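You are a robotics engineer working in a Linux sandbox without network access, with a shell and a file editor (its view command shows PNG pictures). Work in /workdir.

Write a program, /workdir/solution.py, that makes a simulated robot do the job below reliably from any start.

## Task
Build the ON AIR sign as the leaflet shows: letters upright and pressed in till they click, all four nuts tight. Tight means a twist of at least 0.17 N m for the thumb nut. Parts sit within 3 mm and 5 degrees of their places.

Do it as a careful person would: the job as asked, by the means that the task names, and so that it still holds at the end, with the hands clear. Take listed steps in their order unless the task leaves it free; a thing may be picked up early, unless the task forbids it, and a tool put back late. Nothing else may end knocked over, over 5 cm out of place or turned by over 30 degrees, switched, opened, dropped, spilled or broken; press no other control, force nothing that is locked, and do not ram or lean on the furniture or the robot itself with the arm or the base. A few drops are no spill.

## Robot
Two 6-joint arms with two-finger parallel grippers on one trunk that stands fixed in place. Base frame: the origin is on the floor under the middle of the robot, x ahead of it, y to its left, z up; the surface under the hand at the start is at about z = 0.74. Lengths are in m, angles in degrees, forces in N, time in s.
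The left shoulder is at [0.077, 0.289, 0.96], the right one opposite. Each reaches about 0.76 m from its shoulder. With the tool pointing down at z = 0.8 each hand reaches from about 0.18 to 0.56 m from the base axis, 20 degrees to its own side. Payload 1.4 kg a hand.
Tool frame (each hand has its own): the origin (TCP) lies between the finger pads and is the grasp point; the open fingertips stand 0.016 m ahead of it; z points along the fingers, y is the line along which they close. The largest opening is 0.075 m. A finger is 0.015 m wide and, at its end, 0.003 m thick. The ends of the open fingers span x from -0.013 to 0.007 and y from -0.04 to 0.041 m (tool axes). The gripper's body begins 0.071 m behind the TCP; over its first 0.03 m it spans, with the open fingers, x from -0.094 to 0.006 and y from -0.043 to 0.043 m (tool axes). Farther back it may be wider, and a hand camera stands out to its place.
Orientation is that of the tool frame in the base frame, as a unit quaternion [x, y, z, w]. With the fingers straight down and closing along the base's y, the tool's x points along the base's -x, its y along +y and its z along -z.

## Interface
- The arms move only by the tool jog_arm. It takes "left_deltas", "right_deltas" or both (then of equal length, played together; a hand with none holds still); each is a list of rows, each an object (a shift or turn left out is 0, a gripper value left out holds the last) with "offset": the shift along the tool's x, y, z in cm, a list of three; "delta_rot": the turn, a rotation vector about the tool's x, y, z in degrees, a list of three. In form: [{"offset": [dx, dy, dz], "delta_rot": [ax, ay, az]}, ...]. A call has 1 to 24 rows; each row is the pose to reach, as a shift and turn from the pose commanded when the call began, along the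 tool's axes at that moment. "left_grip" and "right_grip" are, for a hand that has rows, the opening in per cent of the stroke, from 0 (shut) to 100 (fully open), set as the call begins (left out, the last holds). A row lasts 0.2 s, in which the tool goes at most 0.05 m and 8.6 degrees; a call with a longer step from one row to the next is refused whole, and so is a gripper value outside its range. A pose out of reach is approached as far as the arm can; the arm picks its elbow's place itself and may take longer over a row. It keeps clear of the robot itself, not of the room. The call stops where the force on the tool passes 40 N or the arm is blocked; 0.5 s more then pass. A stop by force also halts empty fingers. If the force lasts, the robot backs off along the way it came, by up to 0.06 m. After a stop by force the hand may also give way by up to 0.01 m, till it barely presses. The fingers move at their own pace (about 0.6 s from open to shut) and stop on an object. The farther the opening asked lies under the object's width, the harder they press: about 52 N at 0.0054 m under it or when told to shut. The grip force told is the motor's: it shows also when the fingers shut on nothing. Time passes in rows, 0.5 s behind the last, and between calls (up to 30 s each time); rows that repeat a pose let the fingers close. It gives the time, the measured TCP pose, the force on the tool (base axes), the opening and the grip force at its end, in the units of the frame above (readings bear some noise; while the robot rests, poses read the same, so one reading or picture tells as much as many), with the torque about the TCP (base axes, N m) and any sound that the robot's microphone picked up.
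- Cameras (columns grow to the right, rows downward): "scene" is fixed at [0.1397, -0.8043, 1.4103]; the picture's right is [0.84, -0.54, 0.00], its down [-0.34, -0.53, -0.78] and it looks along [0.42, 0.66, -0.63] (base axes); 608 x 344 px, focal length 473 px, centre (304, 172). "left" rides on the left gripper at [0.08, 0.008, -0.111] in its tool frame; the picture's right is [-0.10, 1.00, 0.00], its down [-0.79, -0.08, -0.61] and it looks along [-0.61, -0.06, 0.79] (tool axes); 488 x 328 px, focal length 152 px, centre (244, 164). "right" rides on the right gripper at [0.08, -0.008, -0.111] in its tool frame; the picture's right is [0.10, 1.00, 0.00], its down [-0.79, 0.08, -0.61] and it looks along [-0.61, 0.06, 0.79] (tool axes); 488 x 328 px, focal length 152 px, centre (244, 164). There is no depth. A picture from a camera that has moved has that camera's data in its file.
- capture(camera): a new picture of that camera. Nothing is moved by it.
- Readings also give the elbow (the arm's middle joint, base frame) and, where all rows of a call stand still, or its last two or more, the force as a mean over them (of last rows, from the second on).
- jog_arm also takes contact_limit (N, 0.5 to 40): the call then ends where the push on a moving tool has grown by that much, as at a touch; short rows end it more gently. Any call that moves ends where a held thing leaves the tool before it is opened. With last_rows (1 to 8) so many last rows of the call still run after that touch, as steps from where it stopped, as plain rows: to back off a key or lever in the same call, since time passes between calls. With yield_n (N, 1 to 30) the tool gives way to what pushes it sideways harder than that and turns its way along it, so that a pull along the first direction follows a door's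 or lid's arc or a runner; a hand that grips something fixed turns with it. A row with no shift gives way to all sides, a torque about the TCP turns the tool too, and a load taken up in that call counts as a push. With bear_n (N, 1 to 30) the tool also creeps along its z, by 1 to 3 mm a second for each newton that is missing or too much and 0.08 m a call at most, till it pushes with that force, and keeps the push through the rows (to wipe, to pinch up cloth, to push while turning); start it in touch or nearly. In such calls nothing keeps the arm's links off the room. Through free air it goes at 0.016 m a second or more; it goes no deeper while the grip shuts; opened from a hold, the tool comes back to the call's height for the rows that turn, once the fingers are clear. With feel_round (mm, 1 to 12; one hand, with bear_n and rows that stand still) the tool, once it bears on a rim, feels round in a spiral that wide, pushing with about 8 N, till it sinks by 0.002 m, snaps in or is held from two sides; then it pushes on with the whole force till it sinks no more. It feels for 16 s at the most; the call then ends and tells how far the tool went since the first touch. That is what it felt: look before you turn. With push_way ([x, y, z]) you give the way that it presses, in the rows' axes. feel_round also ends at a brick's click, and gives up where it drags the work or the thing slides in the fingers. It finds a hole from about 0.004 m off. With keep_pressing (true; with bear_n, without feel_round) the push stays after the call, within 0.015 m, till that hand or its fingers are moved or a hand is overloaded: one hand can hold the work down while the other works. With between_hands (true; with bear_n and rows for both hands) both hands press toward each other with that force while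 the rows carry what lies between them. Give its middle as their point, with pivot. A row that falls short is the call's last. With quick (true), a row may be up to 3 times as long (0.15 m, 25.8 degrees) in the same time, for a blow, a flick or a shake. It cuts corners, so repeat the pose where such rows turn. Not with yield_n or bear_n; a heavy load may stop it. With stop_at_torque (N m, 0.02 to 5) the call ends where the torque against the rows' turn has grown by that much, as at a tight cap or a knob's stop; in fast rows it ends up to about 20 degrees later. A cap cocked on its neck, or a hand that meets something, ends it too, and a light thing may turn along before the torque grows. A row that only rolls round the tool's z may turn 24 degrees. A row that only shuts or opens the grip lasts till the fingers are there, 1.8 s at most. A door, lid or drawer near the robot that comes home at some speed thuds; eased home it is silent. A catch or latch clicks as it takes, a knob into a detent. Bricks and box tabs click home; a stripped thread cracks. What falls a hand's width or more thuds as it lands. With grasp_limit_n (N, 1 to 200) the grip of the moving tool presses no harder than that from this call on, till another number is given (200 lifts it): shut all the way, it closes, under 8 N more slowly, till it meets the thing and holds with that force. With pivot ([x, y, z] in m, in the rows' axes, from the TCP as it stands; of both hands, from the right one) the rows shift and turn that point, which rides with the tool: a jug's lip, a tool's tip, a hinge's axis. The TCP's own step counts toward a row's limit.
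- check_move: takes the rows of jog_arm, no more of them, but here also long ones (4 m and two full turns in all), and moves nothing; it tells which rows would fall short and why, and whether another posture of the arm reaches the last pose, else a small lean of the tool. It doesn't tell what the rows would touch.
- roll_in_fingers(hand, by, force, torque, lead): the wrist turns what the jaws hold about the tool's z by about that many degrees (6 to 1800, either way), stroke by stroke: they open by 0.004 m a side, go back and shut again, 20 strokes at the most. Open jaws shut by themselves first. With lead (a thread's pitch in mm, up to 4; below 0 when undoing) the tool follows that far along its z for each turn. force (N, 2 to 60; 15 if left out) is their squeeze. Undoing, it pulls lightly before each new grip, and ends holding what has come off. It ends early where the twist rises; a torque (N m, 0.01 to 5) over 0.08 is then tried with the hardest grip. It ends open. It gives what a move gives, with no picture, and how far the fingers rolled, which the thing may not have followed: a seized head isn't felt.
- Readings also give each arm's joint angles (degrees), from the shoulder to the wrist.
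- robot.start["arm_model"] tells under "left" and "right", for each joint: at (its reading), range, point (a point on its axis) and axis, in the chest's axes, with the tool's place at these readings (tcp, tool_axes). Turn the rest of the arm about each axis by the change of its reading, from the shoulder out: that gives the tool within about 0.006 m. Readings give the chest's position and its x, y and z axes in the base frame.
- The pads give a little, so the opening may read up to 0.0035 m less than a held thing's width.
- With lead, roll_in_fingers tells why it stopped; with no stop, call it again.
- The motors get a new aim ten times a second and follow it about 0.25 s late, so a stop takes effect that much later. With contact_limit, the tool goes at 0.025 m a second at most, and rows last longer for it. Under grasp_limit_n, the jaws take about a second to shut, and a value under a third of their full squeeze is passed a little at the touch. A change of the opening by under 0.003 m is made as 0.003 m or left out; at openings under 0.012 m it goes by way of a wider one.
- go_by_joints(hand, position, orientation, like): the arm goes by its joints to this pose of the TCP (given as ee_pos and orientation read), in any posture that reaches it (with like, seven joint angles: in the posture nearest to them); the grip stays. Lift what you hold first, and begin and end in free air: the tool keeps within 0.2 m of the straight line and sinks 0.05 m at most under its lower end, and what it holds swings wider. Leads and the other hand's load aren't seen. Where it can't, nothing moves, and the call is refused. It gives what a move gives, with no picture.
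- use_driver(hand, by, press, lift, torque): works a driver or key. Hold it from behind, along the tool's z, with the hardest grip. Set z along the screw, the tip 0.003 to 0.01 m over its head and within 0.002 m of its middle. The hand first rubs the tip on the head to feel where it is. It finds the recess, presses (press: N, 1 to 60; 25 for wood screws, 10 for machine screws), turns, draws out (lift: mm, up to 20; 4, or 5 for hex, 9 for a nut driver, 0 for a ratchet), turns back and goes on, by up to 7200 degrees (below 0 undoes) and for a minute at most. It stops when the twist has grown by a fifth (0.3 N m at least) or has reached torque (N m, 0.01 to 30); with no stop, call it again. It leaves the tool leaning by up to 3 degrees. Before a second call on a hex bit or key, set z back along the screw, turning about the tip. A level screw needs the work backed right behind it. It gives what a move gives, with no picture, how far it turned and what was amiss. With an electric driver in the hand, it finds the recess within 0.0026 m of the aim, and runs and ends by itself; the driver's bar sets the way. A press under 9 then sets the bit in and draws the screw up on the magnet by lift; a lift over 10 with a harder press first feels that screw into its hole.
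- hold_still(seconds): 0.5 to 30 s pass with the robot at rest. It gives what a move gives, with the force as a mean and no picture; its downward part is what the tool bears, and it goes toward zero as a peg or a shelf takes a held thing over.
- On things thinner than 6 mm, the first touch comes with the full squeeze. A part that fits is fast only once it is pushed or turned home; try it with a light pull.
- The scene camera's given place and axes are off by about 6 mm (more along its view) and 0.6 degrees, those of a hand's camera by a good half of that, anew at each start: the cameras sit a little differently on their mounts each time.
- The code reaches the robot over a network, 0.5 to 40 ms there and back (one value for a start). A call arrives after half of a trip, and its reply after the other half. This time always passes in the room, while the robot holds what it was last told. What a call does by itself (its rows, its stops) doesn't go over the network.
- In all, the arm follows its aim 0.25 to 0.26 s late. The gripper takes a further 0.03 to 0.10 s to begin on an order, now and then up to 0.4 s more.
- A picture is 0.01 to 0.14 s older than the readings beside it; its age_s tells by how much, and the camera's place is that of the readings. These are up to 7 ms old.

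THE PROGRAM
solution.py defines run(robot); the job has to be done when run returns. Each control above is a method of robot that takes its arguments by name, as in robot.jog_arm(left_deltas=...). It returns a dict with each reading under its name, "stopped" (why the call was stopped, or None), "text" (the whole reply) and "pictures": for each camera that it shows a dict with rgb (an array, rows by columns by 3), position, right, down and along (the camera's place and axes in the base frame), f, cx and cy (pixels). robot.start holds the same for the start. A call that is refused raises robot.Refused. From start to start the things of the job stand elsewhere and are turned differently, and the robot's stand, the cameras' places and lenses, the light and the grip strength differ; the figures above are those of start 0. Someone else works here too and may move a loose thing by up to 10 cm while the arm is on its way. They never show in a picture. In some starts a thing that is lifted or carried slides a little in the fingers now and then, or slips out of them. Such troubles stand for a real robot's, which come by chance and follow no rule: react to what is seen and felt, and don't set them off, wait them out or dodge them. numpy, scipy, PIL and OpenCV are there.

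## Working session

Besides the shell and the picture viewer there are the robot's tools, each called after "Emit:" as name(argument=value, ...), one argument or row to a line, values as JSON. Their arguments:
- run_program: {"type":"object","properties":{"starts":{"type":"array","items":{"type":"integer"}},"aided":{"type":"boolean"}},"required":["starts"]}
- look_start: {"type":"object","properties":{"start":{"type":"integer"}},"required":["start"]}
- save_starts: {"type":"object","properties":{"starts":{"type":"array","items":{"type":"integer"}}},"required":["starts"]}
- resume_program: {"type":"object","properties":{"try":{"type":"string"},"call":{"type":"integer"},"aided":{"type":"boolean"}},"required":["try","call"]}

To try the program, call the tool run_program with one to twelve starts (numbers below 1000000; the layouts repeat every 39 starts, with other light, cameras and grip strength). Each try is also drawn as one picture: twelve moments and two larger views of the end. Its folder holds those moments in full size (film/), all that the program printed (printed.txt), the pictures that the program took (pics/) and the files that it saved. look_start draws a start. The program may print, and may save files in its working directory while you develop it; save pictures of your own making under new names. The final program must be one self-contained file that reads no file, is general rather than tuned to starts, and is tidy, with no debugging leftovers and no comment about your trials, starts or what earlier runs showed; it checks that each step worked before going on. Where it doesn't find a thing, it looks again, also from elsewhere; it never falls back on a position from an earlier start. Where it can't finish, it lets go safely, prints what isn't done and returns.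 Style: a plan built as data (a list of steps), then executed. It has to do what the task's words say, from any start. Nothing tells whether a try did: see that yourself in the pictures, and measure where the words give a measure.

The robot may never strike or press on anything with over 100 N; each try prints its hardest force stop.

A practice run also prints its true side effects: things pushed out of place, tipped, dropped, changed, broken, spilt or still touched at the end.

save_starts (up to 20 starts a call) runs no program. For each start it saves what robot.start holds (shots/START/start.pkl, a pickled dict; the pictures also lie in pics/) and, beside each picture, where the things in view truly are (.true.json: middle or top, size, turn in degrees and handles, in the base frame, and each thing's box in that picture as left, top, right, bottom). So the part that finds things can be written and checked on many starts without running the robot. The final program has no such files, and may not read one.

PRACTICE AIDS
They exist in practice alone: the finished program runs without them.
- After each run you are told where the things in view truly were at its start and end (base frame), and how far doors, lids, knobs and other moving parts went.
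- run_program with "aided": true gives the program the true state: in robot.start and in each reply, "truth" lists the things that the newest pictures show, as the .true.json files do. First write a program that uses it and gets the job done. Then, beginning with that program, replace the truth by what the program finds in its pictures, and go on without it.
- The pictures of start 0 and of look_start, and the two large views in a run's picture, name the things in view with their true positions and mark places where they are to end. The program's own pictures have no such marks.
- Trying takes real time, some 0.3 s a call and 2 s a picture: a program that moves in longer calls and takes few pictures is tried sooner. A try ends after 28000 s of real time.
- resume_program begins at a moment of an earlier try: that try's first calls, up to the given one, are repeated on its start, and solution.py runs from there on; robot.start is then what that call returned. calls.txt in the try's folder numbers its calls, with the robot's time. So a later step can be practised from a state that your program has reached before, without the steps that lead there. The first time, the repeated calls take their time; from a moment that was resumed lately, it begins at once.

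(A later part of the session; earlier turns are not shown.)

View /workdir/runs/065_start23/film.png

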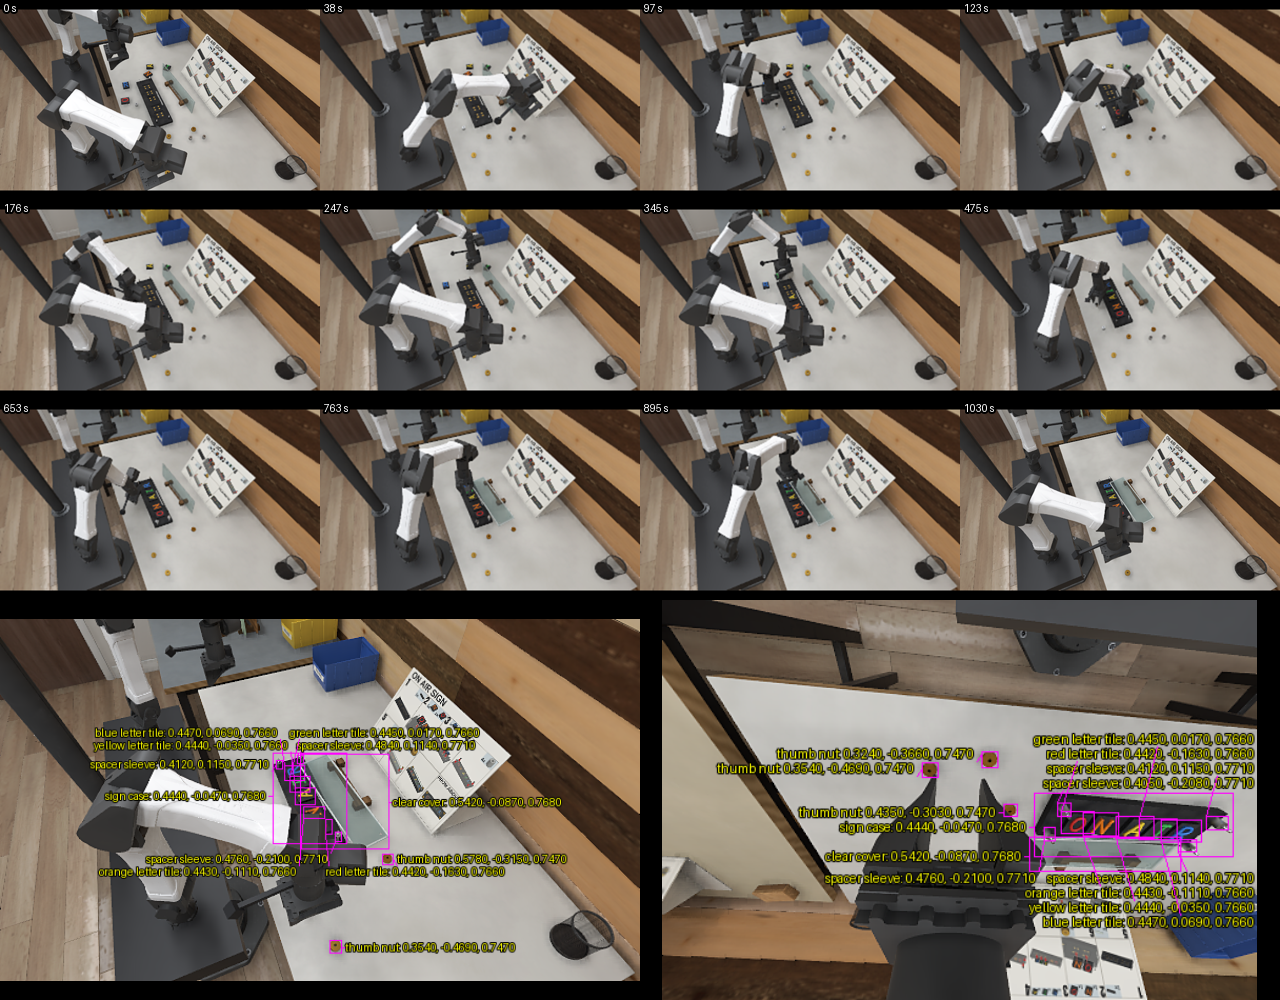

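```bash
cd /workdir; cat src/g_cover.py; tail -32 runs/065_start23/calls.txt | cut -c1-200
```

```text
# ---------------------------------------------------------------------------------------------
# The cover: pinched by its top edge, leant on the far studs, let down on a finger, nudged home
# ---------------------------------------------------------------------------------------------

COVER_BITE = 0.025
COVER_OPENING = 0.036
COVER_ON_STUDS = STUD_TOP + COVER_THICKNESS / 2
COVER_RIM = along(COVER[[1, 3, 7, 5, 1]], 0.02)[0]
HOLES = np.array([(x, y, -COVER_THICKNESS / 2) for x, y in STUDS])
LEANS, TILTS = np.array([0, 4, 8, 12, 16, 20, 25]), np.array([8, 12, 16, 20, 24, 28, 32])


def cover_holds():
    """Tool poses on the cover's top edge that keep the hand's body off it, and how much each strains the pinch."""
    poses, costs = [], []
    for x, slant, flip in itertools.product(np.arange(-0.12, 0.121, 0.02), range(-80, 81, 10), (0, 180)):
        pose = turn(Z, slant) @ turn(X, -90) @ turn(Z, flip)
        pose = shift(x, COVER[0, 1] + COVER_BITE - carry(pose, FINGER_FACE)[:, 1].max()) @ pose
        balls = carry(pose, HAND_BALLS[:, :3])
        if (norm((np.abs(balls) - COVER[-1]).clip(0)) - HAND_BALLS[:, 3]).min() > 0.004 and pose[1, 3] > COVER[0, 1] - 0.002:
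            poses.append(pose)
            costs.append((x / 0.04) ** 2 + abs(slant) / 40)
    return np.array(poses), np.array(costs)


def facing(pose):
    """A pose, or its twin, with the y axis pointing away from the robot."""
    return pose @ turn(Z, 180 * (pose[0, 1] < 0))


def tipped_cover(stand, lean):
    """The cover's pose (or poses) when its stand is tipped toward the robot."""
    return facing(stand) @ shift(y=STAND[0, 1]) @ turn(X, lean) @ shift(y=-STAND[0, 1]) @ COVER_IN_STAND


def leaning_cover(case, tilt):
    """The cover's pose (or poses) with its far holes over the far studs and its near edge raised."""
    far = STUDS[0][1]
    return facing(case) @ shift(0, far, STUD_TOP) @ turn(X, -tilt) @ shift(0, -far, COVER_THICKNESS / 2)


def letting_down(case, hold, tilt, steeper, bite=COVER_BITE):
    """The tool's poses when, with open jaws, the lower finger has let the cover down flat, has sunk from
    under it, and has been drawn out while turning `steeper`."""
    flat, near = leaning_cover(case, 0), np.array([0, COVER[0, 1], COVER[0, 2]])
    edge = flat @ shift(*near) @ turn(X, -tilt)
    opened = shift(z=(STROKE - COVER_THICKNESS) / 2) @ shift(*-near) @ hold
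    tip = shift(z=-0.008) @ edge @ shift(y=bite)
    out = shift(*(-(bite * np.cos(np.radians(tilt)) + 0.007) * flat[:3, 1])) @ tip @ turn(X, -steeper)
    return edge @ opened, shift(z=-0.008) @ edge @ opened, out @ shift(y=-bite) @ opened


def cover_costs(hands, arm, tools, opening):
    return hands.costs(arm, tools, opening, "cover", (0.001, 0.012, 2.2))


def laying_ways(hands, arm, holds):
    """For each hold, the cost of laying the cover with it, the tilt and how much steeper the hand leaves."""
    case, steepers = hands.bench.case, np.array([0, 12, 24, 36])
    lean = cover_costs(hands, arm, leaning_cover(case, TILTS)[:, None] @ holds, COVER_THICKNESS) + (TILTS[:, None] / 16) ** 3
    costs = np.full((len(TILTS), len(steepers), len(holds)), np.inf)
    for index, tilt in enumerate(TILTS):
        useful = np.isfinite(lean[index])
        if useful.any():
            ways = np.array([letting_down(case, holds[useful], tilt, steeper) for steeper in steepers])
            sunk, out = (cover_costs(hands, arm, tools, STROKE) for tools in (ways[0, 1], ways[:, 2]))
            costs[index][:, useful] = lean[index, useful] + 0.5 * (sunk + out) + steepers[:, None] / 24
    tilt, steeper = np.unravel_index(costs.reshape(-1, len(holds)).argmin(axis=0), costs.shape[:2])
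    return costs.min(axis=(0, 1)), TILTS[tilt], steepers[steeper]


def taking_way(hands):
    """The arm that takes the cover, its hold, how far it has to tip the stand to reach, and how it lays it."""
    (holds, hold_costs), ways = cover_holds(), []
    for arm in hands.arms:
        pinched = tipped_cover(hands.bench.stand, LEANS)[:, None] @ holds
        met = pinched.copy()
        met[..., :3, 3] = place_of(pinched[0])
        take = cover_costs(hands, arm, met, COVER_OPENING) + (LEANS[:, None] / 6) ** 1.5
        take += 0.5 * strain(arm.joints_for(shift(-0.006, 0, 0.025) @ met))
        useful = np.flatnonzero(np.isfinite(take.min(axis=0)))
        if len(useful):
            costs, tilts, steepers = laying_ways(hands, arm, holds[useful])
            costs += take.min(axis=0)[useful] + hold_costs[useful]
            best = costs.argmin()
            ways.append((costs[best], arm, holds[useful[best]], LEANS[take[:, useful[best]].argmin()], (tilts[best], steepers[best])))
    cost, *way = min(ways, key=lambda way: way[0], default=[np.inf])
    if not np.isfinite(cost):
        raise Setback("the cover cannot be reached")
    return way


def see_cover(hands, arm, expected):
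    """The pose of the cover, over the case or on it, in the case's frame. `expected` is in that frame too."""
    view, other = arm.picture(), hands.other(arm)
    hand = [carry(other.tool, shape) for shape in [on_finger(FINGER, sign, other.opening) for sign in (-1, 1)] + [GRIPPER_BODY]]
    fits = []
    for x, y in itertools.product((0, -0.012, 0.012, -0.024, 0.024), (0, -0.012, 0.012)):
        start = hands.bench.case @ expected @ shift(x, y)
        fits.append(fit_cover(view, PANE, start, spread(0.008, (5, 2, 3)), hand, (8, 5, 3, 2, 1.5)))
        if fits[0].share() > 0.85:
            break
    fit = max(fits, key=lambda fit: fit.agreed.sum())
    if fit.agreed.sum() < 35 or fit.share() < 0.6:
        raise Setback("the cover is not seen where it should be")
    seen = inverse(view.tool) @ fit.pose
    case = hands.bench.see_case(arm, view, hand, fit.pose)
    return inverse(hands.bench.case if case is None else case) @ view.tool @ seen


def take_cover(hands):
    """Pinches the cover by its top edge and draws it out of its stand."""
    bench = hands.bench
    arm, hold, lean, laying = taking_way(hands)
    pinched = tipped_cover(bench.stand, lean) @ hold
    met = frame(pinched[:3, :3], place_of(tipped_cover(bench.stand, 0) @ hold))
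    above = arm.way_up(arm.joints_for(met), met[2, 3] + 0.04)
    hands.travel(arm, above[-1], COVER_OPENING)
    before = bench.stand
    if not bench.see_stand([hands.watch(carry(before @ COVER_IN_STAND, COVER_RIM), [hands.other(arm)]).picture()]):
        raise Setback("the cover is not where it was")
    if flat_gap(before, bench.stand) > 0.008:
        raise Setback("the cover has been moved")
    hands.rest(hands.other(arm))
    arm.follow(above[::-1])
    arm.follow(arm.line(pinched), opening=0, rest=3, grasp_limit_n=200)
    if not 0.001 < arm.opening < 0.008:
        raise Setback("the cover is not in the fingers")
    arm.load, bench.cover_in_stand = Load("cover", inverse(hold), COVER_THICKNESS, laying=laying), False
    arm.rise(0.035)
    return arm


def lay_cover(hands, arm):
    """Leans the held cover on the far studs, opens the jaws to let it down, and draws the lower finger out."""
    bench, watcher = hands.bench, hands.other(arm)

    def way():
        hold, (tilt, steeper) = inverse(arm.load.pose), arm.load.laying
        bite = max(COVER_BITE, carry(hold, FINGER_FACE)[:, 1].max() - COVER[0, 1])
        return leaning_cover(bench.case, tilt) @ hold, letting_down(bench.case, hold, tilt, steeper, bite)

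    hands.travel(arm, arm.joints_for(shift(z=0.022) @ way()[0]))
    hands.watch(carry(arm.tool @ arm.load.pose, COVER_RIM), [watcher])
    for height, tolerance in ((0.012, 0.004), (0.005, 0.0015)):
        cover = see_cover(hands, watcher, inverse(bench.case) @ arm.tool @ arm.load.pose)
        arm.load.pose = inverse(arm.tool) @ bench.case @ cover
        leaning, (flat, sunk, out) = way()
        Descent(arm, shift(z=height) @ leaning, carry(arm.load.pose, HOLES)).alight((tolerance, 0.003))
    hands.rest(watcher)
    arm.glide(shift(z=-0.002) @ leaning)
    for share, pose in zip((1 / 3, 2 / 3, 1), between(leaning, flat, 3)):
        arm.glide(pose, opening=COVER_THICKNESS + share * (STROKE - COVER_THICKNESS))
    arm.load, bench.cover = None, shift(z=COVER_ON_STUDS)
    arm.glide(sunk)
    arm.glide(out)
    arm.rise(0.05)


def hole_errors(cover):
    """For a cover's pose in the case's frame, the way from each hole to its seat on a stud."""
    return HOLES * (1, 1, 0) + (0, 0, COVER_SEAT) - carry(cover, HOLES)


def nudge_cover(hands, holes, way, beyond):
    """Pushes the cover's edge with the side of the fingertips, one way along an axis of the case, until
    some of its holes have dropped or gone a little beyond their studs."""
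    bench, depth = hands.bench, 0.008
    edge = carry(bench.case @ bench.cover, np.where(way, -way * COVER[-1], HOLES[holes].mean(axis=0) * (0.9, 0.9, -1)))
    ahead = bench.case[:3, :3] @ way
    tips = carry(PRESSES, np.vstack([on_finger(FINGER_BALLS[:, :3], sign, 0) for sign in (-1, 1)]))
    tools = PRESSES.copy()
    tools[:, :3, 3] += edge - (0, 0, depth) - np.outer(np.where(tips[..., 2] < depth + 0.002, tips @ ahead, -1).max(axis=1) + 0.009, ahead)
    costs = [hands.press_costs(arm, tools) + PRESS_TILTS / 15 for arm in hands.arms]
    arm, tool = hands.cheapest(costs, tools, "the cover's edge cannot be reached")
    hands.travel(arm, hands.hover(arm, tool, 0.03), 0.0)
    watcher = hands.watch(carry(bench.case @ bench.cover, COVER_RIM), [hands.other(arm)])
    arm.glide(tool)
    arm.glide(shift(*(0.004 * ahead)) @ tool)
    per_metre = (arm.joints_for(shift(*(0.01 * ahead)) @ tool) - arm.joints_for(tool)) / 0.01
    for _ in range(16):
        bench.cover = see_cover(hands, watcher, bench.cover)
        errors = hole_errors(bench.cover)[holes].mean(axis=0)
        left = errors @ way + beyond
        if left < 0.0004 or errors[2] > -0.005 or place_of(arm.tool - tool) @ ahead > 0.035:
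            break
        arm.send([arm.joints + arm.lead + per_metre * np.clip(0.6 * left, 0.001, 0.005)])
    arm.glide(shift(*(-0.004 * ahead)) @ arm.tool)
    arm.follow(arm.way_up(arm.joints, tool[2, 3] + 0.03))
    bench.cover = see_cover(hands, watcher, bench.cover)
    hands.rest(watcher)


def seat_cover(hands):
    """Nudges the cover wherever it still lies on a stud, until its holes have dropped over all four."""
    bench = hands.bench
    for arm in hands.arms:
        hands.rest(arm)
    bench.cover = see_cover(hands, hands.watch(carry(bench.case @ bench.cover, COVER_RIM), hands.arms), bench.cover)
    for _ in range(14):
        errors = hole_errors(bench.cover)
        if np.abs(errors).max() < 0.004:
            return
        raised = errors[:, 2] < errors[:, 2].min() + 0.006
        ends = [raised & (side * HOLES[:, 0] > 0) for side in (-1, 1)]
        choices = [(raised, X)] + [(end, Y) for end in ends if end.any()]
        holes, axis = max(choices, key=lambda choice: abs(errors[choice[0], choice[1]].mean()))
        error = errors[holes, axis].mean()
        nudge_cover(hands, holes, np.sign(error) * np.eye(3)[axis], 0.001 * (abs(error) < 0.001))
    raise Setback("the cover does not drop over the studs")


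def fit_cover_on_studs(hands):
    """Brings the cover from wherever it is to its seat on the sleeves."""
    if hands.bench.cover_in_stand:
        take_cover(hands)
    for arm in hands.arms:
        if arm.load:
            lay_cover(hands, arm)
    seat_cover(hands)
624 977.2 s capture
625 979.9 s jog_arm
626 979.9 s capture
627 982.9 s jog_arm
628 982.9 s capture
629 986.2 s jog_arm
630 992.3 s jog_arm
631 992.3 s capture
632 994.4 s jog_arm
633 994.4 s capture
634 996.7 s jog_arm
635 996.7 s capture
636 999.1 s jog_arm
637 999.1 s capture
638 1003.1 s jog_arm
639 1003.1 s capture
640 1006.6 s jog_arm
641 1006.6 s capture
642 1010.0 s jog_arm
643 1011.8 s jog_arm
644 1011.8 s capture
645 1014.0 s jog_arm
646 1014.0 s capture
647 1016.4 s jog_arm
648 1016.4 s capture
649 1018.8 s jog_arm
650 1018.8 s capture
651 1022.9 s jog_arm
652 1022.9 s capture
653 1026.3 s jog_arm
654 1026.3 s capture
655 1029.8 s jog_arm
```

```bash
cd /workdir; cat src/c_arm.py | sed -n 1,313p
```

```text
# ---------------------------------------------------------------------------------------------
# An arm: its true pose, and moves that allow for the friction in its joints
# ---------------------------------------------------------------------------------------------

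# How an arm differs from its readings: the joints' offsets, their give per N m of the arm's own weight,
# the slack in the base joint, and the misplacement of the arm's foot and of the tool.
OFFSET, GIVE, SLACK, FOOT, TOOL = slice(0, 6), slice(6, 12), 12, slice(13, 19), slice(19, 25)
FAULT_MEAN = np.r_[np.zeros(6), 0, 0.08, 0.05, 0.7, 1.7, 0, 0.1, 0.01, 0, -0.004, 0, -1.0, 0, np.zeros(6)]
FAULT_SIGMA = np.r_[1, 1, 1, 2.5, 1.5, 2.5, 1e-3, 0.06, 0.06, 0.4, 0.7, 1e-3, 0.06,
                    0.008, 0.008, 0.008, 0.7, 1.0, 0.1, 4e-4, 4e-4, 4e-4, 0.2, 0.2, 0.2]
LAG = np.array([0.11, 0.7, 0.45, 0.38, 0.18, 0.22])
STIFFNESS = np.radians([80.0, 80, 80, 10, 10, 10])
MOST_GIVE = 9.3
TOUCH_FORCE, FRICTION_FORCE = 2.2, 7.0
GIVE_PER_NEWTON = 0.00011
AIM_SCATTER = 0.00085
ROW_SHIFT, ROW_TURN, ROWS = 0.044, 7.5, 24
OVERREACH = 3
SMALL_PART = circle(0.015, 0.01, 4)


class Setback(Exception):
    """Something went wrong that a fresh try may mend."""


class Arm:
    def __init__(self, robot, name):
        self.robot, self.name, self.side = robot, name, SIDES[name]
        self.fault = FAULT_MEAN.copy()
        self.mount = camera_mount(self.side)
        self.lead = np.zeros(6)
        self.slack = 0.0
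        self.load = None
        self.heard_click = False
        self.note(robot.start)

    def hear(self, reply):
        self.heard_click |= any(sound in reply.get("text", "").partition("heard:")[2] for sound in ("snap", "click"))
        return reply

    def note(self, reply):
        """Takes in the readings of a reply."""
        reading = frame(Rotation.from_quat(reply[self.name + "_orientation"]).as_matrix(), reply[self.name + "_ee_pos"])
        joints = backward(self.side, reading)
        self.joints = joints if np.isfinite(joints).all() else np.delete(reply[self.name + "_joint angles"], 2)
        self.opening = reply[self.name + "_gripper_width"]
        self.force = np.array(reply.get(self.name + "_mean force", reply[self.name + "_wrist_force"]))
        self.twist = reply[self.name + "_ft_torque"][Z]
        self.reply = self.hear(reply)
        return reply

    def true_pose(self, joints, fault=None, slack=None):
        """Where the tool is when the joints read so."""
        fault = self.fault if fault is None else fault
        bent = joints + fault[OFFSET] + fault[GIVE] * gravity_load(self.side, joints)
        bent[..., 0] -= fault[SLACK] * (self.slack if slack is None else slack)
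        foot = shift(*foot_of(self.side))
        return foot @ small_motion(fault[FOOT]) @ inverse(foot) @ forward(self.side, bent)[0] @ small_motion(fault[TOOL])

    @property
    def tool(self):
        return self.true_pose(self.joints)

    def joints_for(self, tool, slack=0.0):
        """The readings at which the tool truly has a pose (or each of several)."""
        foot = shift(*foot_of(self.side))
        ideal = foot @ inverse(foot @ small_motion(self.fault[FOOT])) @ tool @ inverse(small_motion(self.fault[TOOL]))
        bent = backward(self.side, ideal)
        joints = bent - self.fault[OFFSET]
        for _ in range(2):
            joints = bent - self.fault[OFFSET] - self.fault[GIVE] * gravity_load(self.side, joints)
        joints[..., 0] += self.fault[SLACK] * slack
        return joints

    def jacobian(self):
        """The tool's shift and turn (base axes, radians) per radian of each joint."""
        poses = forward(self.side, self.joints + np.vstack([np.zeros(6), 0.01 * np.eye(6)]))[0]
        turns = Rotation.from_matrix(poses[1:, :3, :3] @ poses[0, :3, :3].T).as_rotvec()
        return np.c_[place_of(poses[1:]) - place_of(poses[0]), turns].T / np.radians(0.01)

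    def send(self, aims, opening=None, pace=1.0, rest=1, **options):
        """Moves the joints' aims through these values; tells whether they were all reached."""
        aim, rows = self.joints + self.lead, []
        for target in aims:
            start = rows[-1] if rows else aim
            probe = forward(self.side, np.linspace(start, target, 9))[0]
            steps = as_step(inverse(probe[:-1]) @ probe[1:])
            count = 8 * max(norm(steps[:, :3]).max() / ROW_SHIFT, norm(steps[:, 3:]).max() / ROW_TURN) / pace
            rows += list(np.linspace(start, target, int(count) + 2)[1:])
        rows += [rows[-1]] * rest
        if opening is not None:
            options[self.name + "_grip"] = float(np.clip(100 * opening / STROKE, 0, 100))
        for first in range(0, len(rows), ROWS):
            batch = np.array(rows[first:first + ROWS])
            steps = as_step(inverse(forward(self.side, aim)[0]) @ forward(self.side, batch)[0])
            options[self.name + "_deltas"] = [{"offset": list(100 * s[:3]), "delta_rot": list(s[3:])} for s in steps]
            reply = self.note(self.robot.jog_arm(**options))
            if reply["stopped"] or "out of reach" in reply["text"]:
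                self.lead = np.zeros(6)
                return False
            aim = batch[-1]
        self.lead = aim - self.joints
        return True

    def follow(self, path, trust=1.0, **options):
        """Moves the joints through these readings, each aim leading by what its joint will lag. `trust` is the
        share of the remaining error that is put down to bias, and so is allowed for from now on."""
        last, lead, aims = self.joints, self.lead, []
        for joints in np.clip(path, JOINT_LOW + 1, JOINT_HIGH - 1):
            moves = np.abs(joints - last) > 0.012
            lead = np.where(moves, np.sign(joints - last) * LAG, lead)
            self.slack = np.clip(self.slack + (joints[0] - last[0]) / 0.1, -1, 1) if moves[0] else self.slack
            aims += [last + lead] * bool(not aims and moves.any()) + [np.where(moves, joints, last) + lead]
            last = np.where(moves, joints, last)
        done = self.send(aims, **options)
        self.slack = np.clip(self.slack + (self.joints[0] - last[0]) / 0.1, -1, 1)
        weight = COVER_WEIGHT if self.load and self.load.kind == "cover" else 0
        if done and abs(self.force[2] + weight) < TOUCH_FORCE and norm(self.force[:2]) < FRICTION_FORCE:
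            self.lead += trust * (lead.clip(-LAG, LAG) - self.lead)
        return done

    def line(self, goal, start=None, spacing=0.012):
        """The readings along the straight way to a tool pose."""
        start = self.tool if start is None else start
        step = as_step(inverse(start) @ goal)
        return self.joints_for(between(start, goal, 1 + int(max(norm(step[:3]) / spacing, norm(step[3:]) / 6))), self.slack)

    def glide(self, goal, **options):
        path = self.line(goal)
        if joint_room(path).min() < -OVERREACH:
            raise Setback("a place is out of reach")
        return self.follow(path, **options)

    def way_up(self, joints, level):
        """The postures from one straight up to a level, drawn in toward the arm's foot as far as its reach demands."""
        tool = self.true_pose(joints)
        inward = (foot_of(self.side) - place_of(tool))[:2]
        for pull in np.arange(0, 0.2, 0.01) if tool[2, 3] < level else ():
            path = self.line(shift(*(pull * inward / norm(inward)), level - tool[2, 3]) @ tool, tool)
            if strain(path[-1]) < np.inf and joint_room(path).min() > 0:
                return np.vstack([joints, path])
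        return joints[None]

    def rise(self, height):
        if height > 0:
            self.follow(self.way_up(self.joints, self.tool[2, 3] + height))

    def miss(self, goal, points=SMALL_PART):
        """How far these points on the tool lie from where a goal has them: sideways, and up or down."""
        errors = carry(self.tool, points) - carry(goal, points)
        return np.array([norm(errors[:, :2]).max(), abs(errors[:, 2].mean())])

    def grip(self, opening, force=200):
        """Opens or shuts the fingers where they are."""
        self.send([self.joints + self.lead], opening, rest=0, grasp_limit_n=force)

    def holds_load(self):
        return max(0.001, self.load.width - 0.006) < self.opening < self.load.width + 0.003

    def give_under(self, force, point):
        """How far beyond the joints their aims must lie for the tool to push so at a point."""
        wrench = np.r_[force, np.cross(point - place_of(self.tool), force)]
        return self.jacobian().T @ wrench / STIFFNESS

    def picture(self):
        picture = self.hear(self.robot.capture(camera=self.name))["pictures"][self.name]
        return View(picture, self.tool @ self.mount, self.tool, self.opening, self.joints, self.slack)

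    def aim_view(self, view):
        """Gives a view of this arm the pose that the calibration now tells."""
        view.tool = self.true_pose(view.joints, slack=view.slack)
        view.camera = view.tool @ self.mount
        return view

    def learn_mount(self, views):
        """Finds the camera's true place on the hand from the fingers in its pictures."""
        covariance = spread(0.003, 0.3)
        for view in views + views[:1]:
            fit = fit_fingers(self.aim_view(view), covariance + spread(3e-4, 0.01))
            if fit.agreed.min() >= 8:
                self.mount = inverse(fit.pose) @ view.camera
                covariance = inverse(inverse(covariance) + fit.information)


class Descent:
    """A way down to a tool pose. It rocks the tool slightly about some of its points, so that shoulder,
    elbow and wrist all keep moving: a joint that barely moves sticks, and spoils the landing."""
    HOP = 0.014
    ROCKS = np.linspace(-2.5, 2.5, 21)

    def __init__(self, arm, goal, points=SMALL_PART):
        self.arm, self.goal, self.points, self.doubt = arm, goal, points, 6.0
        joints = arm.joints_for(goal)
        self.heading = turn(Z, -arm.side * joints[0])
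        slopes = np.array([arm.joints_for(shift(*step) @ goal) - joints for step in -1e-4 * np.eye(3)]) / 1e-4
        top, hop, bottom = (arm.joints_for(self.pose(height, self.ROCKS)) for height in (0.021, self.HOP, -0.013))
        margins = (np.abs(hop - joints)[:, 1:4] / (AIM_SCATTER * norm(slopes.T)[1:4])).min(axis=1)
        merits = np.where(np.minimum(joint_room(top), joint_room(bottom)) > 1, margins.clip(max=5), -9)
        self.rock = self.ROCKS[np.argmax(merits - 0.5 * np.abs(self.ROCKS) - np.minimum(strain(hop), 9))]

    def pose(self, height, rock):
        pivot = shift(*carry(self.goal, self.points).mean(axis=0)) @ self.heading
        return shift(z=height) @ pivot @ turn(Y, rock * height / self.HOP) @ inverse(pivot) @ self.goal

    def go(self, height, trust=0.0, **options):
        joints = self.arm.joints_for(self.pose(height, self.rock), self.arm.slack)
        if joint_room(joints) < -OVERREACH or not self.arm.follow([joints], trust, **options):
            raise Setback("the arm was stopped on its way down")

    @property
    def borne(self):
        return self.arm.force[2] > TOUCH_FORCE

    @property
    def height(self):
        """How far above the goal the tool is, allowing for its give under a push."""
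        rise = carry(self.arm.tool, self.points) - carry(self.goal, self.points)
        return rise[:, 2].mean() + GIVE_PER_NEWTON * self.arm.force[2]

    def alight(self, tolerance, height=0.0):
        """Hops down to a height until it is met, sideways and vertically; tells whether it was."""
        for attempt in range(8):
            trust = self.doubt / (self.doubt + 1)
            self.doubt = trust + 0.08
            self.go(height + self.HOP)
            self.go(height, trust, pace=0.15, rest=2)
            if (self.arm.miss(self.pose(height, self.rock), self.points) < np.array(tolerance) * (1 + 0.15 * attempt)).all():
                return True
            if self.borne and self.height > height + 0.004:
                break
        return False

    def lean(self):
        """Pushes straight down a little: a far-stretched arm is too soft to feel a touch otherwise."""
        push = self.arm.give_under(np.array([0, 0, -TOUCH_FORCE]), carry(self.arm.tool, self.points).mean(axis=0))
        self.arm.send([self.arm.joints + self.arm.lead + push], pace=0.15, rest=2)

    def touch(self, tolerance, enough=-1.0):
        """Goes down until something bears the tool or a height is passed; returns the height reached."""
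        if self.alight((tolerance, 0.004), 0.006) or not self.borne:
            for height in (-0.005, -0.009, -0.013):
                self.go(height, pace=0.08, rest=2)
                if not self.borne and self.height > max(height + 0.003, enough):
                    self.lean()
                if self.borne or self.height < enough:
                    break
            else:
                raise Setback("nothing was felt where something should be")
        return self.height


class Calibration:
    """A Kalman filter over both arms' faults and the case's x, y and yaw, fed with views of the case."""
    JITTER = spread(3e-4, 0.07)

    def __init__(self, arms):
        self.arms = arms
        self.state = np.r_[np.tile(FAULT_MEAN, len(arms)), np.zeros(3)]
        self.covariance = np.diag(np.r_[np.tile(FAULT_SIGMA, len(arms)), 1, 1, 100] ** 2)
        self.probes = np.r_[np.tile(FAULT_SIGMA, len(arms)), 1e-3, 1e-3, 0.1] * 0.01

    @staticmethod
    def case_at(state):
        return shift(*state[-3:-1], TABLE) @ turn(Z, state[-1])

    @property
    def case(self):
        return self.case_at(self.state)

    def fault_of(self, arm, state):
        return state[:-3].reshape(len(self.arms), -1)[self.arms.index(arm)]

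    def loosen_case(self, distance, degrees, pose=None):
        """Allows for the case having been moved, to about a pose if one is given."""
        self.covariance[-3:, -3:] += np.diag([distance, distance, degrees]) ** 2
        if pose is not None:
            self.state[-3:] = *place_of(pose)[:2], yaw_of(pose)

    def predict(self, arm, view, state):
        """The case in the tool's frame, its slopes by the state, and its scatter from the arm's jitter."""
        def seen(at):
            return inverse(arm.true_pose(view.joints, self.fault_of(arm, at), view.slack)) @ self.case_at(at)

        case = seen(state)
        slopes = as_step(inverse(case) @ np.array([seen(state + probe) for probe in np.diag(self.probes)])).T / self.probes
        lever = as_step(inverse(case) @ np.array([small_motion(step) for step in 1e-4 * np.eye(6)]) @ case).T / 1e-4
        return case, slopes, lever @ self.JITTER @ lever.T

    def doubt(self, arm, view):
        """The covariance of the case's pose in a view."""
        _, slopes, jitter = self.predict(arm, view, self.state)
        return slopes @ self.covariance @ slopes.T + jitter

    def surprise(self, arm, view, fit):
        """By how many standard deviations a fit is off: if the case has stayed put, and if it has slid."""
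        error = as_step(inverse(self.case) @ fit.pose)
        scatter = self.doubt(arm, view) + 2 * inverse(fit.information + 1e-3 * np.eye(6))
        return [np.sqrt(error @ np.linalg.solve(scatter + slide, error)) for slide in (0, spread((0.1, 0.1, 0), (0, 0, 30)))]

    def update(self, arm, view, fit):
        """Learns from the case as fitted in a view, and brings the view's pose up to date."""
        measured, state = inverse(view.tool) @ fit.pose, self.state
        for _ in range(3):
            case, slopes, jitter = self.predict(arm, view, state)
            scatter = slopes @ self.covariance @ slopes.T + jitter + 2 * inverse(fit.information + 1e-3 * np.eye(6))
            gain = self.covariance @ slopes.T @ inverse(scatter)
            state = self.state + gain @ (as_step(inverse(case) @ measured) + slopes @ (state - self.state))
        self.state, self.covariance = state, self.covariance - gain @ scatter @ gain.T
        for each in self.arms:
            each.fault = self.fault_of(each, state)
        return arm.aim_view(view).tool @ measured
```

```bash
cd /workdir; cat src/d_bench.py src/h_steps.py src/i_nuts.py src/z_plan.py
```

```text
# ---------------------------------------------------------------------------------------------
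# What is known of the table, kept up to date from the pictures
# ---------------------------------------------------------------------------------------------

def shape_of(kind):
    """The corners of a box round a part."""
    if kind in RINGS:
        ring = RINGS[kind]
        return box_corners((-ring.radius, -ring.radius, 0), (ring.radius, ring.radius, ring.height))
    return COVER if kind == "cover" else TILE * (1, 1, 1.35)


def radius_of(kind):
    return RINGS[kind].radius if kind in RINGS else norm(TILE[-1, :2])


BACKDROP = box_corners((0, -1, 0), (0.3, 1, 0.5))


@dataclass(eq=False)
class Part:
    """A part, the sharpness of the view that told its pose, how often it was seen, and whether it has
    landed askew or on something. A fitted part's pose is in the case's frame."""
    kind: str
    pose: np.ndarray
    sharpness: float = 0.0
    sightings: int = 1
    astray: bool = False


class Bench:
    def __init__(self, arms):
        self.calibration = Calibration(arms)
        self.case = None
        self.stand = None
        self.leaflet = None
        self.cover_in_stand = True
        self.cover = None
        self.loose = []
        self.fitted = []
        self.unpressed = False
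        self.bare = None
        self.depth = 0.0

    @property
    def letters(self):
        return [part.kind for part in self.fitted if part.kind in POCKETS]

    def fitted_at(self, kind, seat):
        return next((part for part in self.fitted if part.kind == kind and flat_gap(part.pose, seat) < 0.01), None)

    def fixtures(self, but=None):
        """Case, studs, fitted parts and stand, each as a pose and the corners of a box."""
        stud = box_corners((-STUD_RADIUS, -STUD_RADIUS, 0), (STUD_RADIUS, STUD_RADIUS, STUD_TOP))
        things = [(self.case, CASE)] + [(self.case @ shift(*xy), stud) for xy in STUDS]
        things += [(self.case @ part.pose, shape_of(part.kind)) for part in self.fitted if part is not but]
        if self.cover is not None and but != "cover":
            things.append((self.case @ self.cover, COVER))
        return things + [(self.stand, STAND)] * (self.stand is not None)

    def veils(self):
        """The corners of the cover while it is in its stand."""
        return [carry(self.stand @ COVER_IN_STAND, COVER)] if self.cover_in_stand and self.stand is not None else []

    def obstacles(self, but=None):
        if self.case is None:
            return []
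        things = self.fixtures(but) + [(part.pose, shape_of(part.kind)) for part in self.loose if part is not but]
        if self.cover_in_stand and self.stand is not None and but != "cover":
            things.append((self.stand @ COVER_IN_STAND, COVER + 0.004 * np.sign(COVER)))
        things += [(self.leaflet, LEAFLET)] * (self.leaflet is not None)
        return things + [(shift(self.depth + 0.04, 0, TABLE) @ turn(Y, 30), BACKDROP)]

    def room_at(self, spots, but=None):
        """How far spots on the table (x and y) lie from the nearest thing."""
        things = [carry(pose, surface_points(corners, 0.01))[:, :2] for pose, corners in self.obstacles(but)[:-1]]
        return np.minimum(spatial.KDTree(np.vstack(things)).query(spots)[0], self.depth + 0.05 - spots[..., 0])

    def see_case(self, arm, view, hiding=(), cover=None):
        """Fits the case where a view shows enough of it, and returns its pose as that view has it."""
        cover = self.case @ self.cover if cover is None and self.cover is not None else cover
        covered = cover is not None
        others = list(hiding) + [carry(self.case @ part.pose, shape_of(part.kind)) for part in self.fitted if part.kind in RINGS]
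        others += [carry(cover, strip) for strip in BORDER if covered] + self.veils()
        doubt = self.calibration.doubt(arm, view) * 4 + spread((0.002, 0.002, 3e-4), (0.05, 0.05, 0.5))
        reaches = (12, 8, 5, 3, 2, 1.5) if doubt[:3, :3].trace() > 0.008 ** 2 else (5, 3, 2, 1.5)
        fit = fit_case(view, self.calibration.case, doubt, self.letters, others, reaches, covered)
        if fit.seen.sum() < 24 or view.sharpness(place_of(fit.pose)) < 0.15:
            return None
        if min(fit.share(), fit.share(slice(1, None)) if fit.seen[1:].sum() >= 12 else 1) < (0.5 if covered else 0.65):
            fit = find_case(view, 0.1, self.letters) if fit.seen[1:].sum() > 24 else None
            if fit is None:
                return None
        stayed, slid = self.calibration.surprise(arm, view, fit)
        if stayed > 5.5:
            if slid > 7 or fit.agreed[1:].sum() < 20:
                return None
            self.calibration.loosen_case(0.05, 20, fit.pose)
        pose = self.calibration.update(arm, view, fit)
        self.case = self.calibration.case
        return pose

    def see_parts(self, view, forget=True):
        """Notes the loose parts in a view, and may forget those that it plainly does not show."""
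        shapes = [carry(*thing) for thing in self.fixtures()] + [carry(self.leaflet @ shift(z=0.04), LEAFLET[:4])]
        clear = view.hiding(shapes)
        found = find_tiles(view, [letter for letter in POCKETS if letter not in self.letters], clear)
        tiles = found + [(part.kind, part.pose) for part in self.loose if part.kind in POCKETS and
                         part.kind not in dict(found)]
        clear_of_tiles = view.hiding(shapes + [carry(pose, TILE) for _, pose in tiles])
        wanted = [kind for kind in RINGS if sum(part.kind == kind for part in self.fitted) < len(STUDS)]
        unseen = [part for part in self.loose if not part.astray]
        for kind in wanted:
            found += find_rings(view, kind, clear_of_tiles, [part.pose for part in unseen if part.kind == kind and part.sightings > 1])
        for kind, pose in found:
            sharpness = view.sharpness(place_of(pose))
            twins = [part for part in unseen if part.kind == kind and flat_gap(part.pose, pose) < 0.016]
            if not twins:
                self.loose.append(Part(kind, pose, sharpness))
                continue
            part = min(twins, key=lambda twin: flat_gap(twin.pose, pose))
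            unseen.remove(part)
            part.sightings += 1
            if sharpness > 0.7 * part.sharpness or sharpness > 0.5:
                part.pose, part.sharpness = pose, sharpness
        clear = view.hiding(shapes + self.veils())
        for part in unseen if forget else ():
            plain = view.sees(view.project(carry(part.pose, shape_of(part.kind))), clear, 8).all()
            if plain and view.sharpness(place_of(part.pose)) > min(0.4, max(0.27, part.sharpness)):
                part.sightings = min(part.sightings - 1, 1) if view.sharpness(place_of(part.pose)) < 0.6 else 0
        self.loose = [part for part in self.loose if part.sightings > 0]
        self.depth = max([self.depth] + [part.pose[0, 3] for part in self.loose if part.sightings > 1])

    def see_studs(self, looks):
        """Notes the rings on the studs that most of these views, each with its case, show."""
        kind, height = ("sleeve", CASE_TOP) if self.cover is None else ("nut", THREAD_START)
        for stud, place in enumerate(STUDS):
            votes = [ring_on_stud(kind, stud, *look) for look in looks]
            if votes.count(True) > 2 * votes.count(False) + 1 and not self.fitted_at(kind, shift(*place)):
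                self.fitted.append(Part(kind, shift(*place, height)))

    def see_strays(self, views):
        """Notes the parts that are missing from the table and that these views show elsewhere."""
        self.loose = [part for part in self.loose if not part.astray]
        sure = [part.kind for part in self.loose if part.sightings > 1] + self.letters
        strays = {}
        for view in views:
            for kind, pose in find_tiles(view, [letter for letter in POCKETS if letter not in sure], view.gripper, True):
                strays.setdefault(kind, []).append(Part(kind, pose, view.sharpness(place_of(pose)), astray=True))
        strays = [max(parts, key=lambda part: part.sharpness) for parts in strays.values()]
        strays = [part for part in strays if part.pose[2, 3] > TABLE + 0.008]
        self.loose = [part for part in self.loose if part.kind not in [stray.kind for stray in strays]] + strays

    def fit_stand(self, views, pose):
        """Moves the stand from a pose until its cover fits these views. Returns how many marks agree, and the pose."""
        covariance, agreed = spread((0.012, 3e-4, 0.006), (0.2, 2, 0.1)), 0
        for view in views:
            hiding = [carry(self.case, CASE), carry(pose, STAND)]
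            fit = fit_cover(view, COVER, pose @ COVER_IN_STAND, covariance + spread(3e-4, 0.05), hiding, (5, 3, 2, 1.5))
            if fit.agreed.sum() >= 15 and fit.share() > 0.4:
                pose = shift(*place_of(fit.pose)[:2], TABLE) @ turn(Z, yaw_of(fit.pose))
                covariance = inverse(inverse(covariance) + 0.1 * fit.information)
                agreed += fit.agreed.sum()
        return agreed, pose

    def see_stand(self, views):
        """Finds the cover in its stand where it was or, with several views, anywhere. Tells whether it did."""
        starts = [self.stand, find_stand(views) if len(views) > 1 else None]
        agreed, pose = max((self.fit_stand(views, start) for start in starts if start is not None), key=lambda fit: fit[0], default=(0, None))
        if agreed >= 25:
            self.stand, self.depth = pose, max(self.depth, carry(pose, COVER)[:, 0].max())
        return agreed >= 25

    def see_table(self, views):
        """Maps where these views show bare table."""
        plans = [Plan(view, TABLE, 0.005) for view in views]
        bare = np.zeros(plans[0].seen.shape, bool)
        for plan in plans:
            rgb = plan.draw(plan.view.rgb)
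            bare |= plan.seen & (rgb.min(axis=2) > 0.62) & (np.ptp(rgb, axis=2) < 0.1)
        room = ndimage.distance_transform_edt(np.pad(bare, 1))[1:-1, 1:-1] * plans[0].cell
        self.bare = plans[0].low + 4 * plans[0].cell * np.argwhere(room[::4, ::4] > 0.04)


# ---------------------------------------------------------------------------------------------
# The steps of the leaflet
# ---------------------------------------------------------------------------------------------

def press_letter(hands, seat):
    """Presses the shut fingertips on the middle of a tile, harder and harder, until it clicks."""
    top = shift(z=TUBE_HEIGHT + TUBE_WIDTH / 2) @ seat
    point = place_of(hands.bench.case @ top)
    costs = [hands.press_costs(arm, shift(*point) @ PRESSES) + PRESS_TILTS / 8 + 20 * norm(point - foot_of(arm.side)) for arm in hands.arms]
    arm, press = hands.cheapest(costs, PRESSES, "the tile cannot be reached")
    hands.travel(arm, hands.hover(arm, shift(*point) @ press, 0.02), 0.0)
    point = place_of(hands.look(arm)[1] @ top)
    Descent(arm, shift(*point) @ press).touch(0.0025)
    start, per_newton = arm.joints, arm.give_under(np.array([0, 0, -1]), point)
    steady = min(28, MOST_GIVE / np.abs(per_newton[1]))
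    for force in (*np.linspace(12, steady, 5), steady + 10):
        if hands.clicked or not arm.send([start + force * per_newton], rest=2):
            break
    arm.send([start])
    arm.rise(0.03)


def fit_letter(hands, letter):
    """Sets a tile into its pocket and presses it until it clicks."""
    bench, seat = hands.bench, shift(POCKETS[letter], 0, POCKET_FLOOR)
    if not hands.clicked and not bench.unpressed:
        arm, twin = hands.fetch(letter, seat)
        hands.lower(arm, twin, CASE_TOP - POCKET_FLOOR)
        hands.release(arm)
    bench.loose, bench.unpressed = [part for part in bench.loose if part.kind != letter], True
    if not hands.clicked:
        press_letter(hands, seat)
    bench.unpressed = False
    if not hands.clicked:
        raise Setback(f"the {letter} has not clicked")
    bench.fitted.append(Part(letter, seat))
    for arm in hands.arms:
        arm.heard_click = False


def fit_sleeve(hands, stud):
    """Slides a sleeve down a stud, unless one is there already."""
    if hands.bench.fitted_at("sleeve", shift(*STUDS[stud])):
        return
    arm, seat = hands.fetch("sleeve", shift(*STUDS[stud], CASE_TOP))
    hands.lower(arm, seat, STUD_TOP - CASE_TOP)
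    arm.glide(shift(z=TABLE + CASE_TOP + 0.002 - (arm.tool @ arm.load.pose)[2, 3]) @ arm.tool)
    hands.release(arm)
    if not ring_on_stud("sleeve", stud, *hands.look(arm)):
        watcher = hands.watch(carry(hands.bench.case @ seat, shape_of("sleeve")), [arm])
        if ring_on_stud("sleeve", stud, *hands.look(watcher)) is False:
            raise Setback("the sleeve is not on its stud")
    hands.bench.fitted.append(Part("sleeve", seat))


# ---------------------------------------------------------------------------------------------
# The thumb nuts: set on a stud's plain tip, run down stroke by stroke, then twisted tight
# ---------------------------------------------------------------------------------------------

STROKE_STEP = 7.2
TURNING_OPENING = 2 * RINGS["nut"].radius + 0.012
FREE_TURN = 360 * (THREAD_START - NUT_SEAT) / THREAD_PITCH
RUNNING_GRIP = 20
SNUG, TIGHT = 0.12, 0.28


def turning_way(hands, nut):
    """The arm that can best turn a nut on its stud, and its tool's poses along one stroke in the case's frame."""
    yaws, ways = np.arange(180, -180, -STROKE_STEP), []
    for arm, hold in itertools.product(hands.arms, holds_of("nut")):
        tools = nut.pose @ shift(z=-hold.lift) @ turn(Z, yaws) @ hold.pose
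        costs = hands.costs(arm, hands.bench.case @ tools, TURNING_OPENING, nut, (0.002, 0.005, 1))
        for steps in range(4, 21, 2):
            spans = (np.arange(len(yaws))[:, None] + np.arange(steps + 1)) % len(yaws)
            worst = costs[spans].max(axis=1)
            ways.append((worst.min() + len(yaws) / steps + abs(hold.pitch) / 5, arm, tools[spans[worst.argmin()]]))
    cost, *way = min(ways, key=lambda way: way[0])
    if not np.isfinite(cost):
        raise Setback("the nut cannot be turned where it is")
    return way


def turn_stroke(arm, tools, twists, by_feel):
    """Turns the gripped nut along a stroke, by feel in short steps if it may seat, and notes the twists
    on it. Returns the number of steps that were made."""
    path, made = arm.joints_for(shift(z=-0.0007) @ tools[1:]), 0
    while made < len(path) and (not made or twists[-1] < TIGHT):
        ahead = path[made:made + (len(path) if not by_feel else 2 if max(twists) < SNUG else 1)]
        if not arm.follow(ahead, rest=1 + by_feel):
            raise Setback("the fingers were stopped while turning the nut")
        made += len(ahead)
        twists.append(arm.twist)
    return made


def tighten_nut(hands, nut, free_turn):
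    """Turns a nut, after `free_turn` degrees by feel, until it has twice borne the twist that makes it tight."""
    arm, stroke = turning_way(hands, nut)
    hands.travel(arm, hands.hover(arm, hands.bench.case @ stroke[0], 0.025), TURNING_OPENING)
    tools, turned, twists, firm = hands.look(arm)[1] @ stroke, 0.0, [0.0], 0
    arm.glide(tools[0])
    while turned < 1.5 * FREE_TURN:
        if (arm.miss(tools[0]) > 0.003).any() and not Descent(arm, tools[0]).alight((0.002, 0.002)):
            raise Setback("the fingers do not come round the nut")
        by_feel = turned + STROKE_STEP * len(tools) > free_turn or max(twists) > SNUG
        arm.grip(0, 200 if by_feel else RUNNING_GRIP)
        if abs(arm.opening - 2 * RINGS["nut"].radius) > 0.005:
            hands.bench.fitted.remove(nut)
            raise Setback("there is no nut between the fingers")
        made = turn_stroke(arm, tools, twists, by_feel)
        turned += STROKE_STEP * made
        firm = firm + 1 if twists[-1] >= TIGHT else 0
        arm.grip(TURNING_OPENING)
        if firm == 2:
            return arm.rise(0.03)
        arm.follow(arm.joints_for(tools[made - 1::-1]))
    raise Setback("the nut does not get tight")


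def fit_nut(hands, stud):
    """Sets a nut on a stud, unless one is there already, and tightens it."""
    seat = shift(*STUDS[stud], THREAD_START)
    nut, free_turn = hands.bench.fitted_at("nut", seat), 0.0
    if nut is None:
        arm, seat = hands.fetch("nut", seat)
        hands.lower(arm, seat, STUD_TOP - THREAD_START)
        hands.release(arm)
        nut, free_turn = Part("nut", seat), 0.95 * FREE_TURN
        hands.bench.fitted.append(nut)
    tighten_nut(hands, nut, free_turn)


# ---------------------------------------------------------------------------------------------
# The plan, in the order of the leaflet
# ---------------------------------------------------------------------------------------------

@dataclass(frozen=True)
class Step:
    title: str
    action: object
    arguments: tuple = ()


PLAN = ([Step("find the case and the parts", Hands.survey)] +
        [Step(f"press in the letter {letter}", fit_letter, (letter,)) for letter in POCKETS] +
        [Step(f"put a sleeve on stud {stud + 1}", fit_sleeve, (stud,)) for stud in range(len(STUDS))] +
        [Step("lay the cover over the studs", fit_cover_on_studs)] +
        [Step(f"tighten a nut on stud {stud + 1}", fit_nut, (stud,)) for stud in range(len(STUDS))])
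TRIES = 8


def carry_out(hands, step):
    """Tries a step, and after each setback frees the hands and looks round again. Tells whether it was done."""
    for attempt in range(TRIES):
        try:
            if attempt:
                hands.recover()
            step.action(hands, *step.arguments)
            return True
        except (Setback, hands.robot.Refused, ValueError) as setback:
            print(f"Setback ({step.title}): {setback}")
    return False


def run(robot):
    hands, left = Hands(robot), list(PLAN)
    while left and carry_out(hands, left[0]):
        left.pop(0)
    try:
        hands.finish()
    except (Setback, robot.Refused, ValueError) as setback:
        print(f"The hands are not back at rest: {setback}")
    print("Not done: " + "; ".join(step.title for step in left) if left else "The sign is built.")
```

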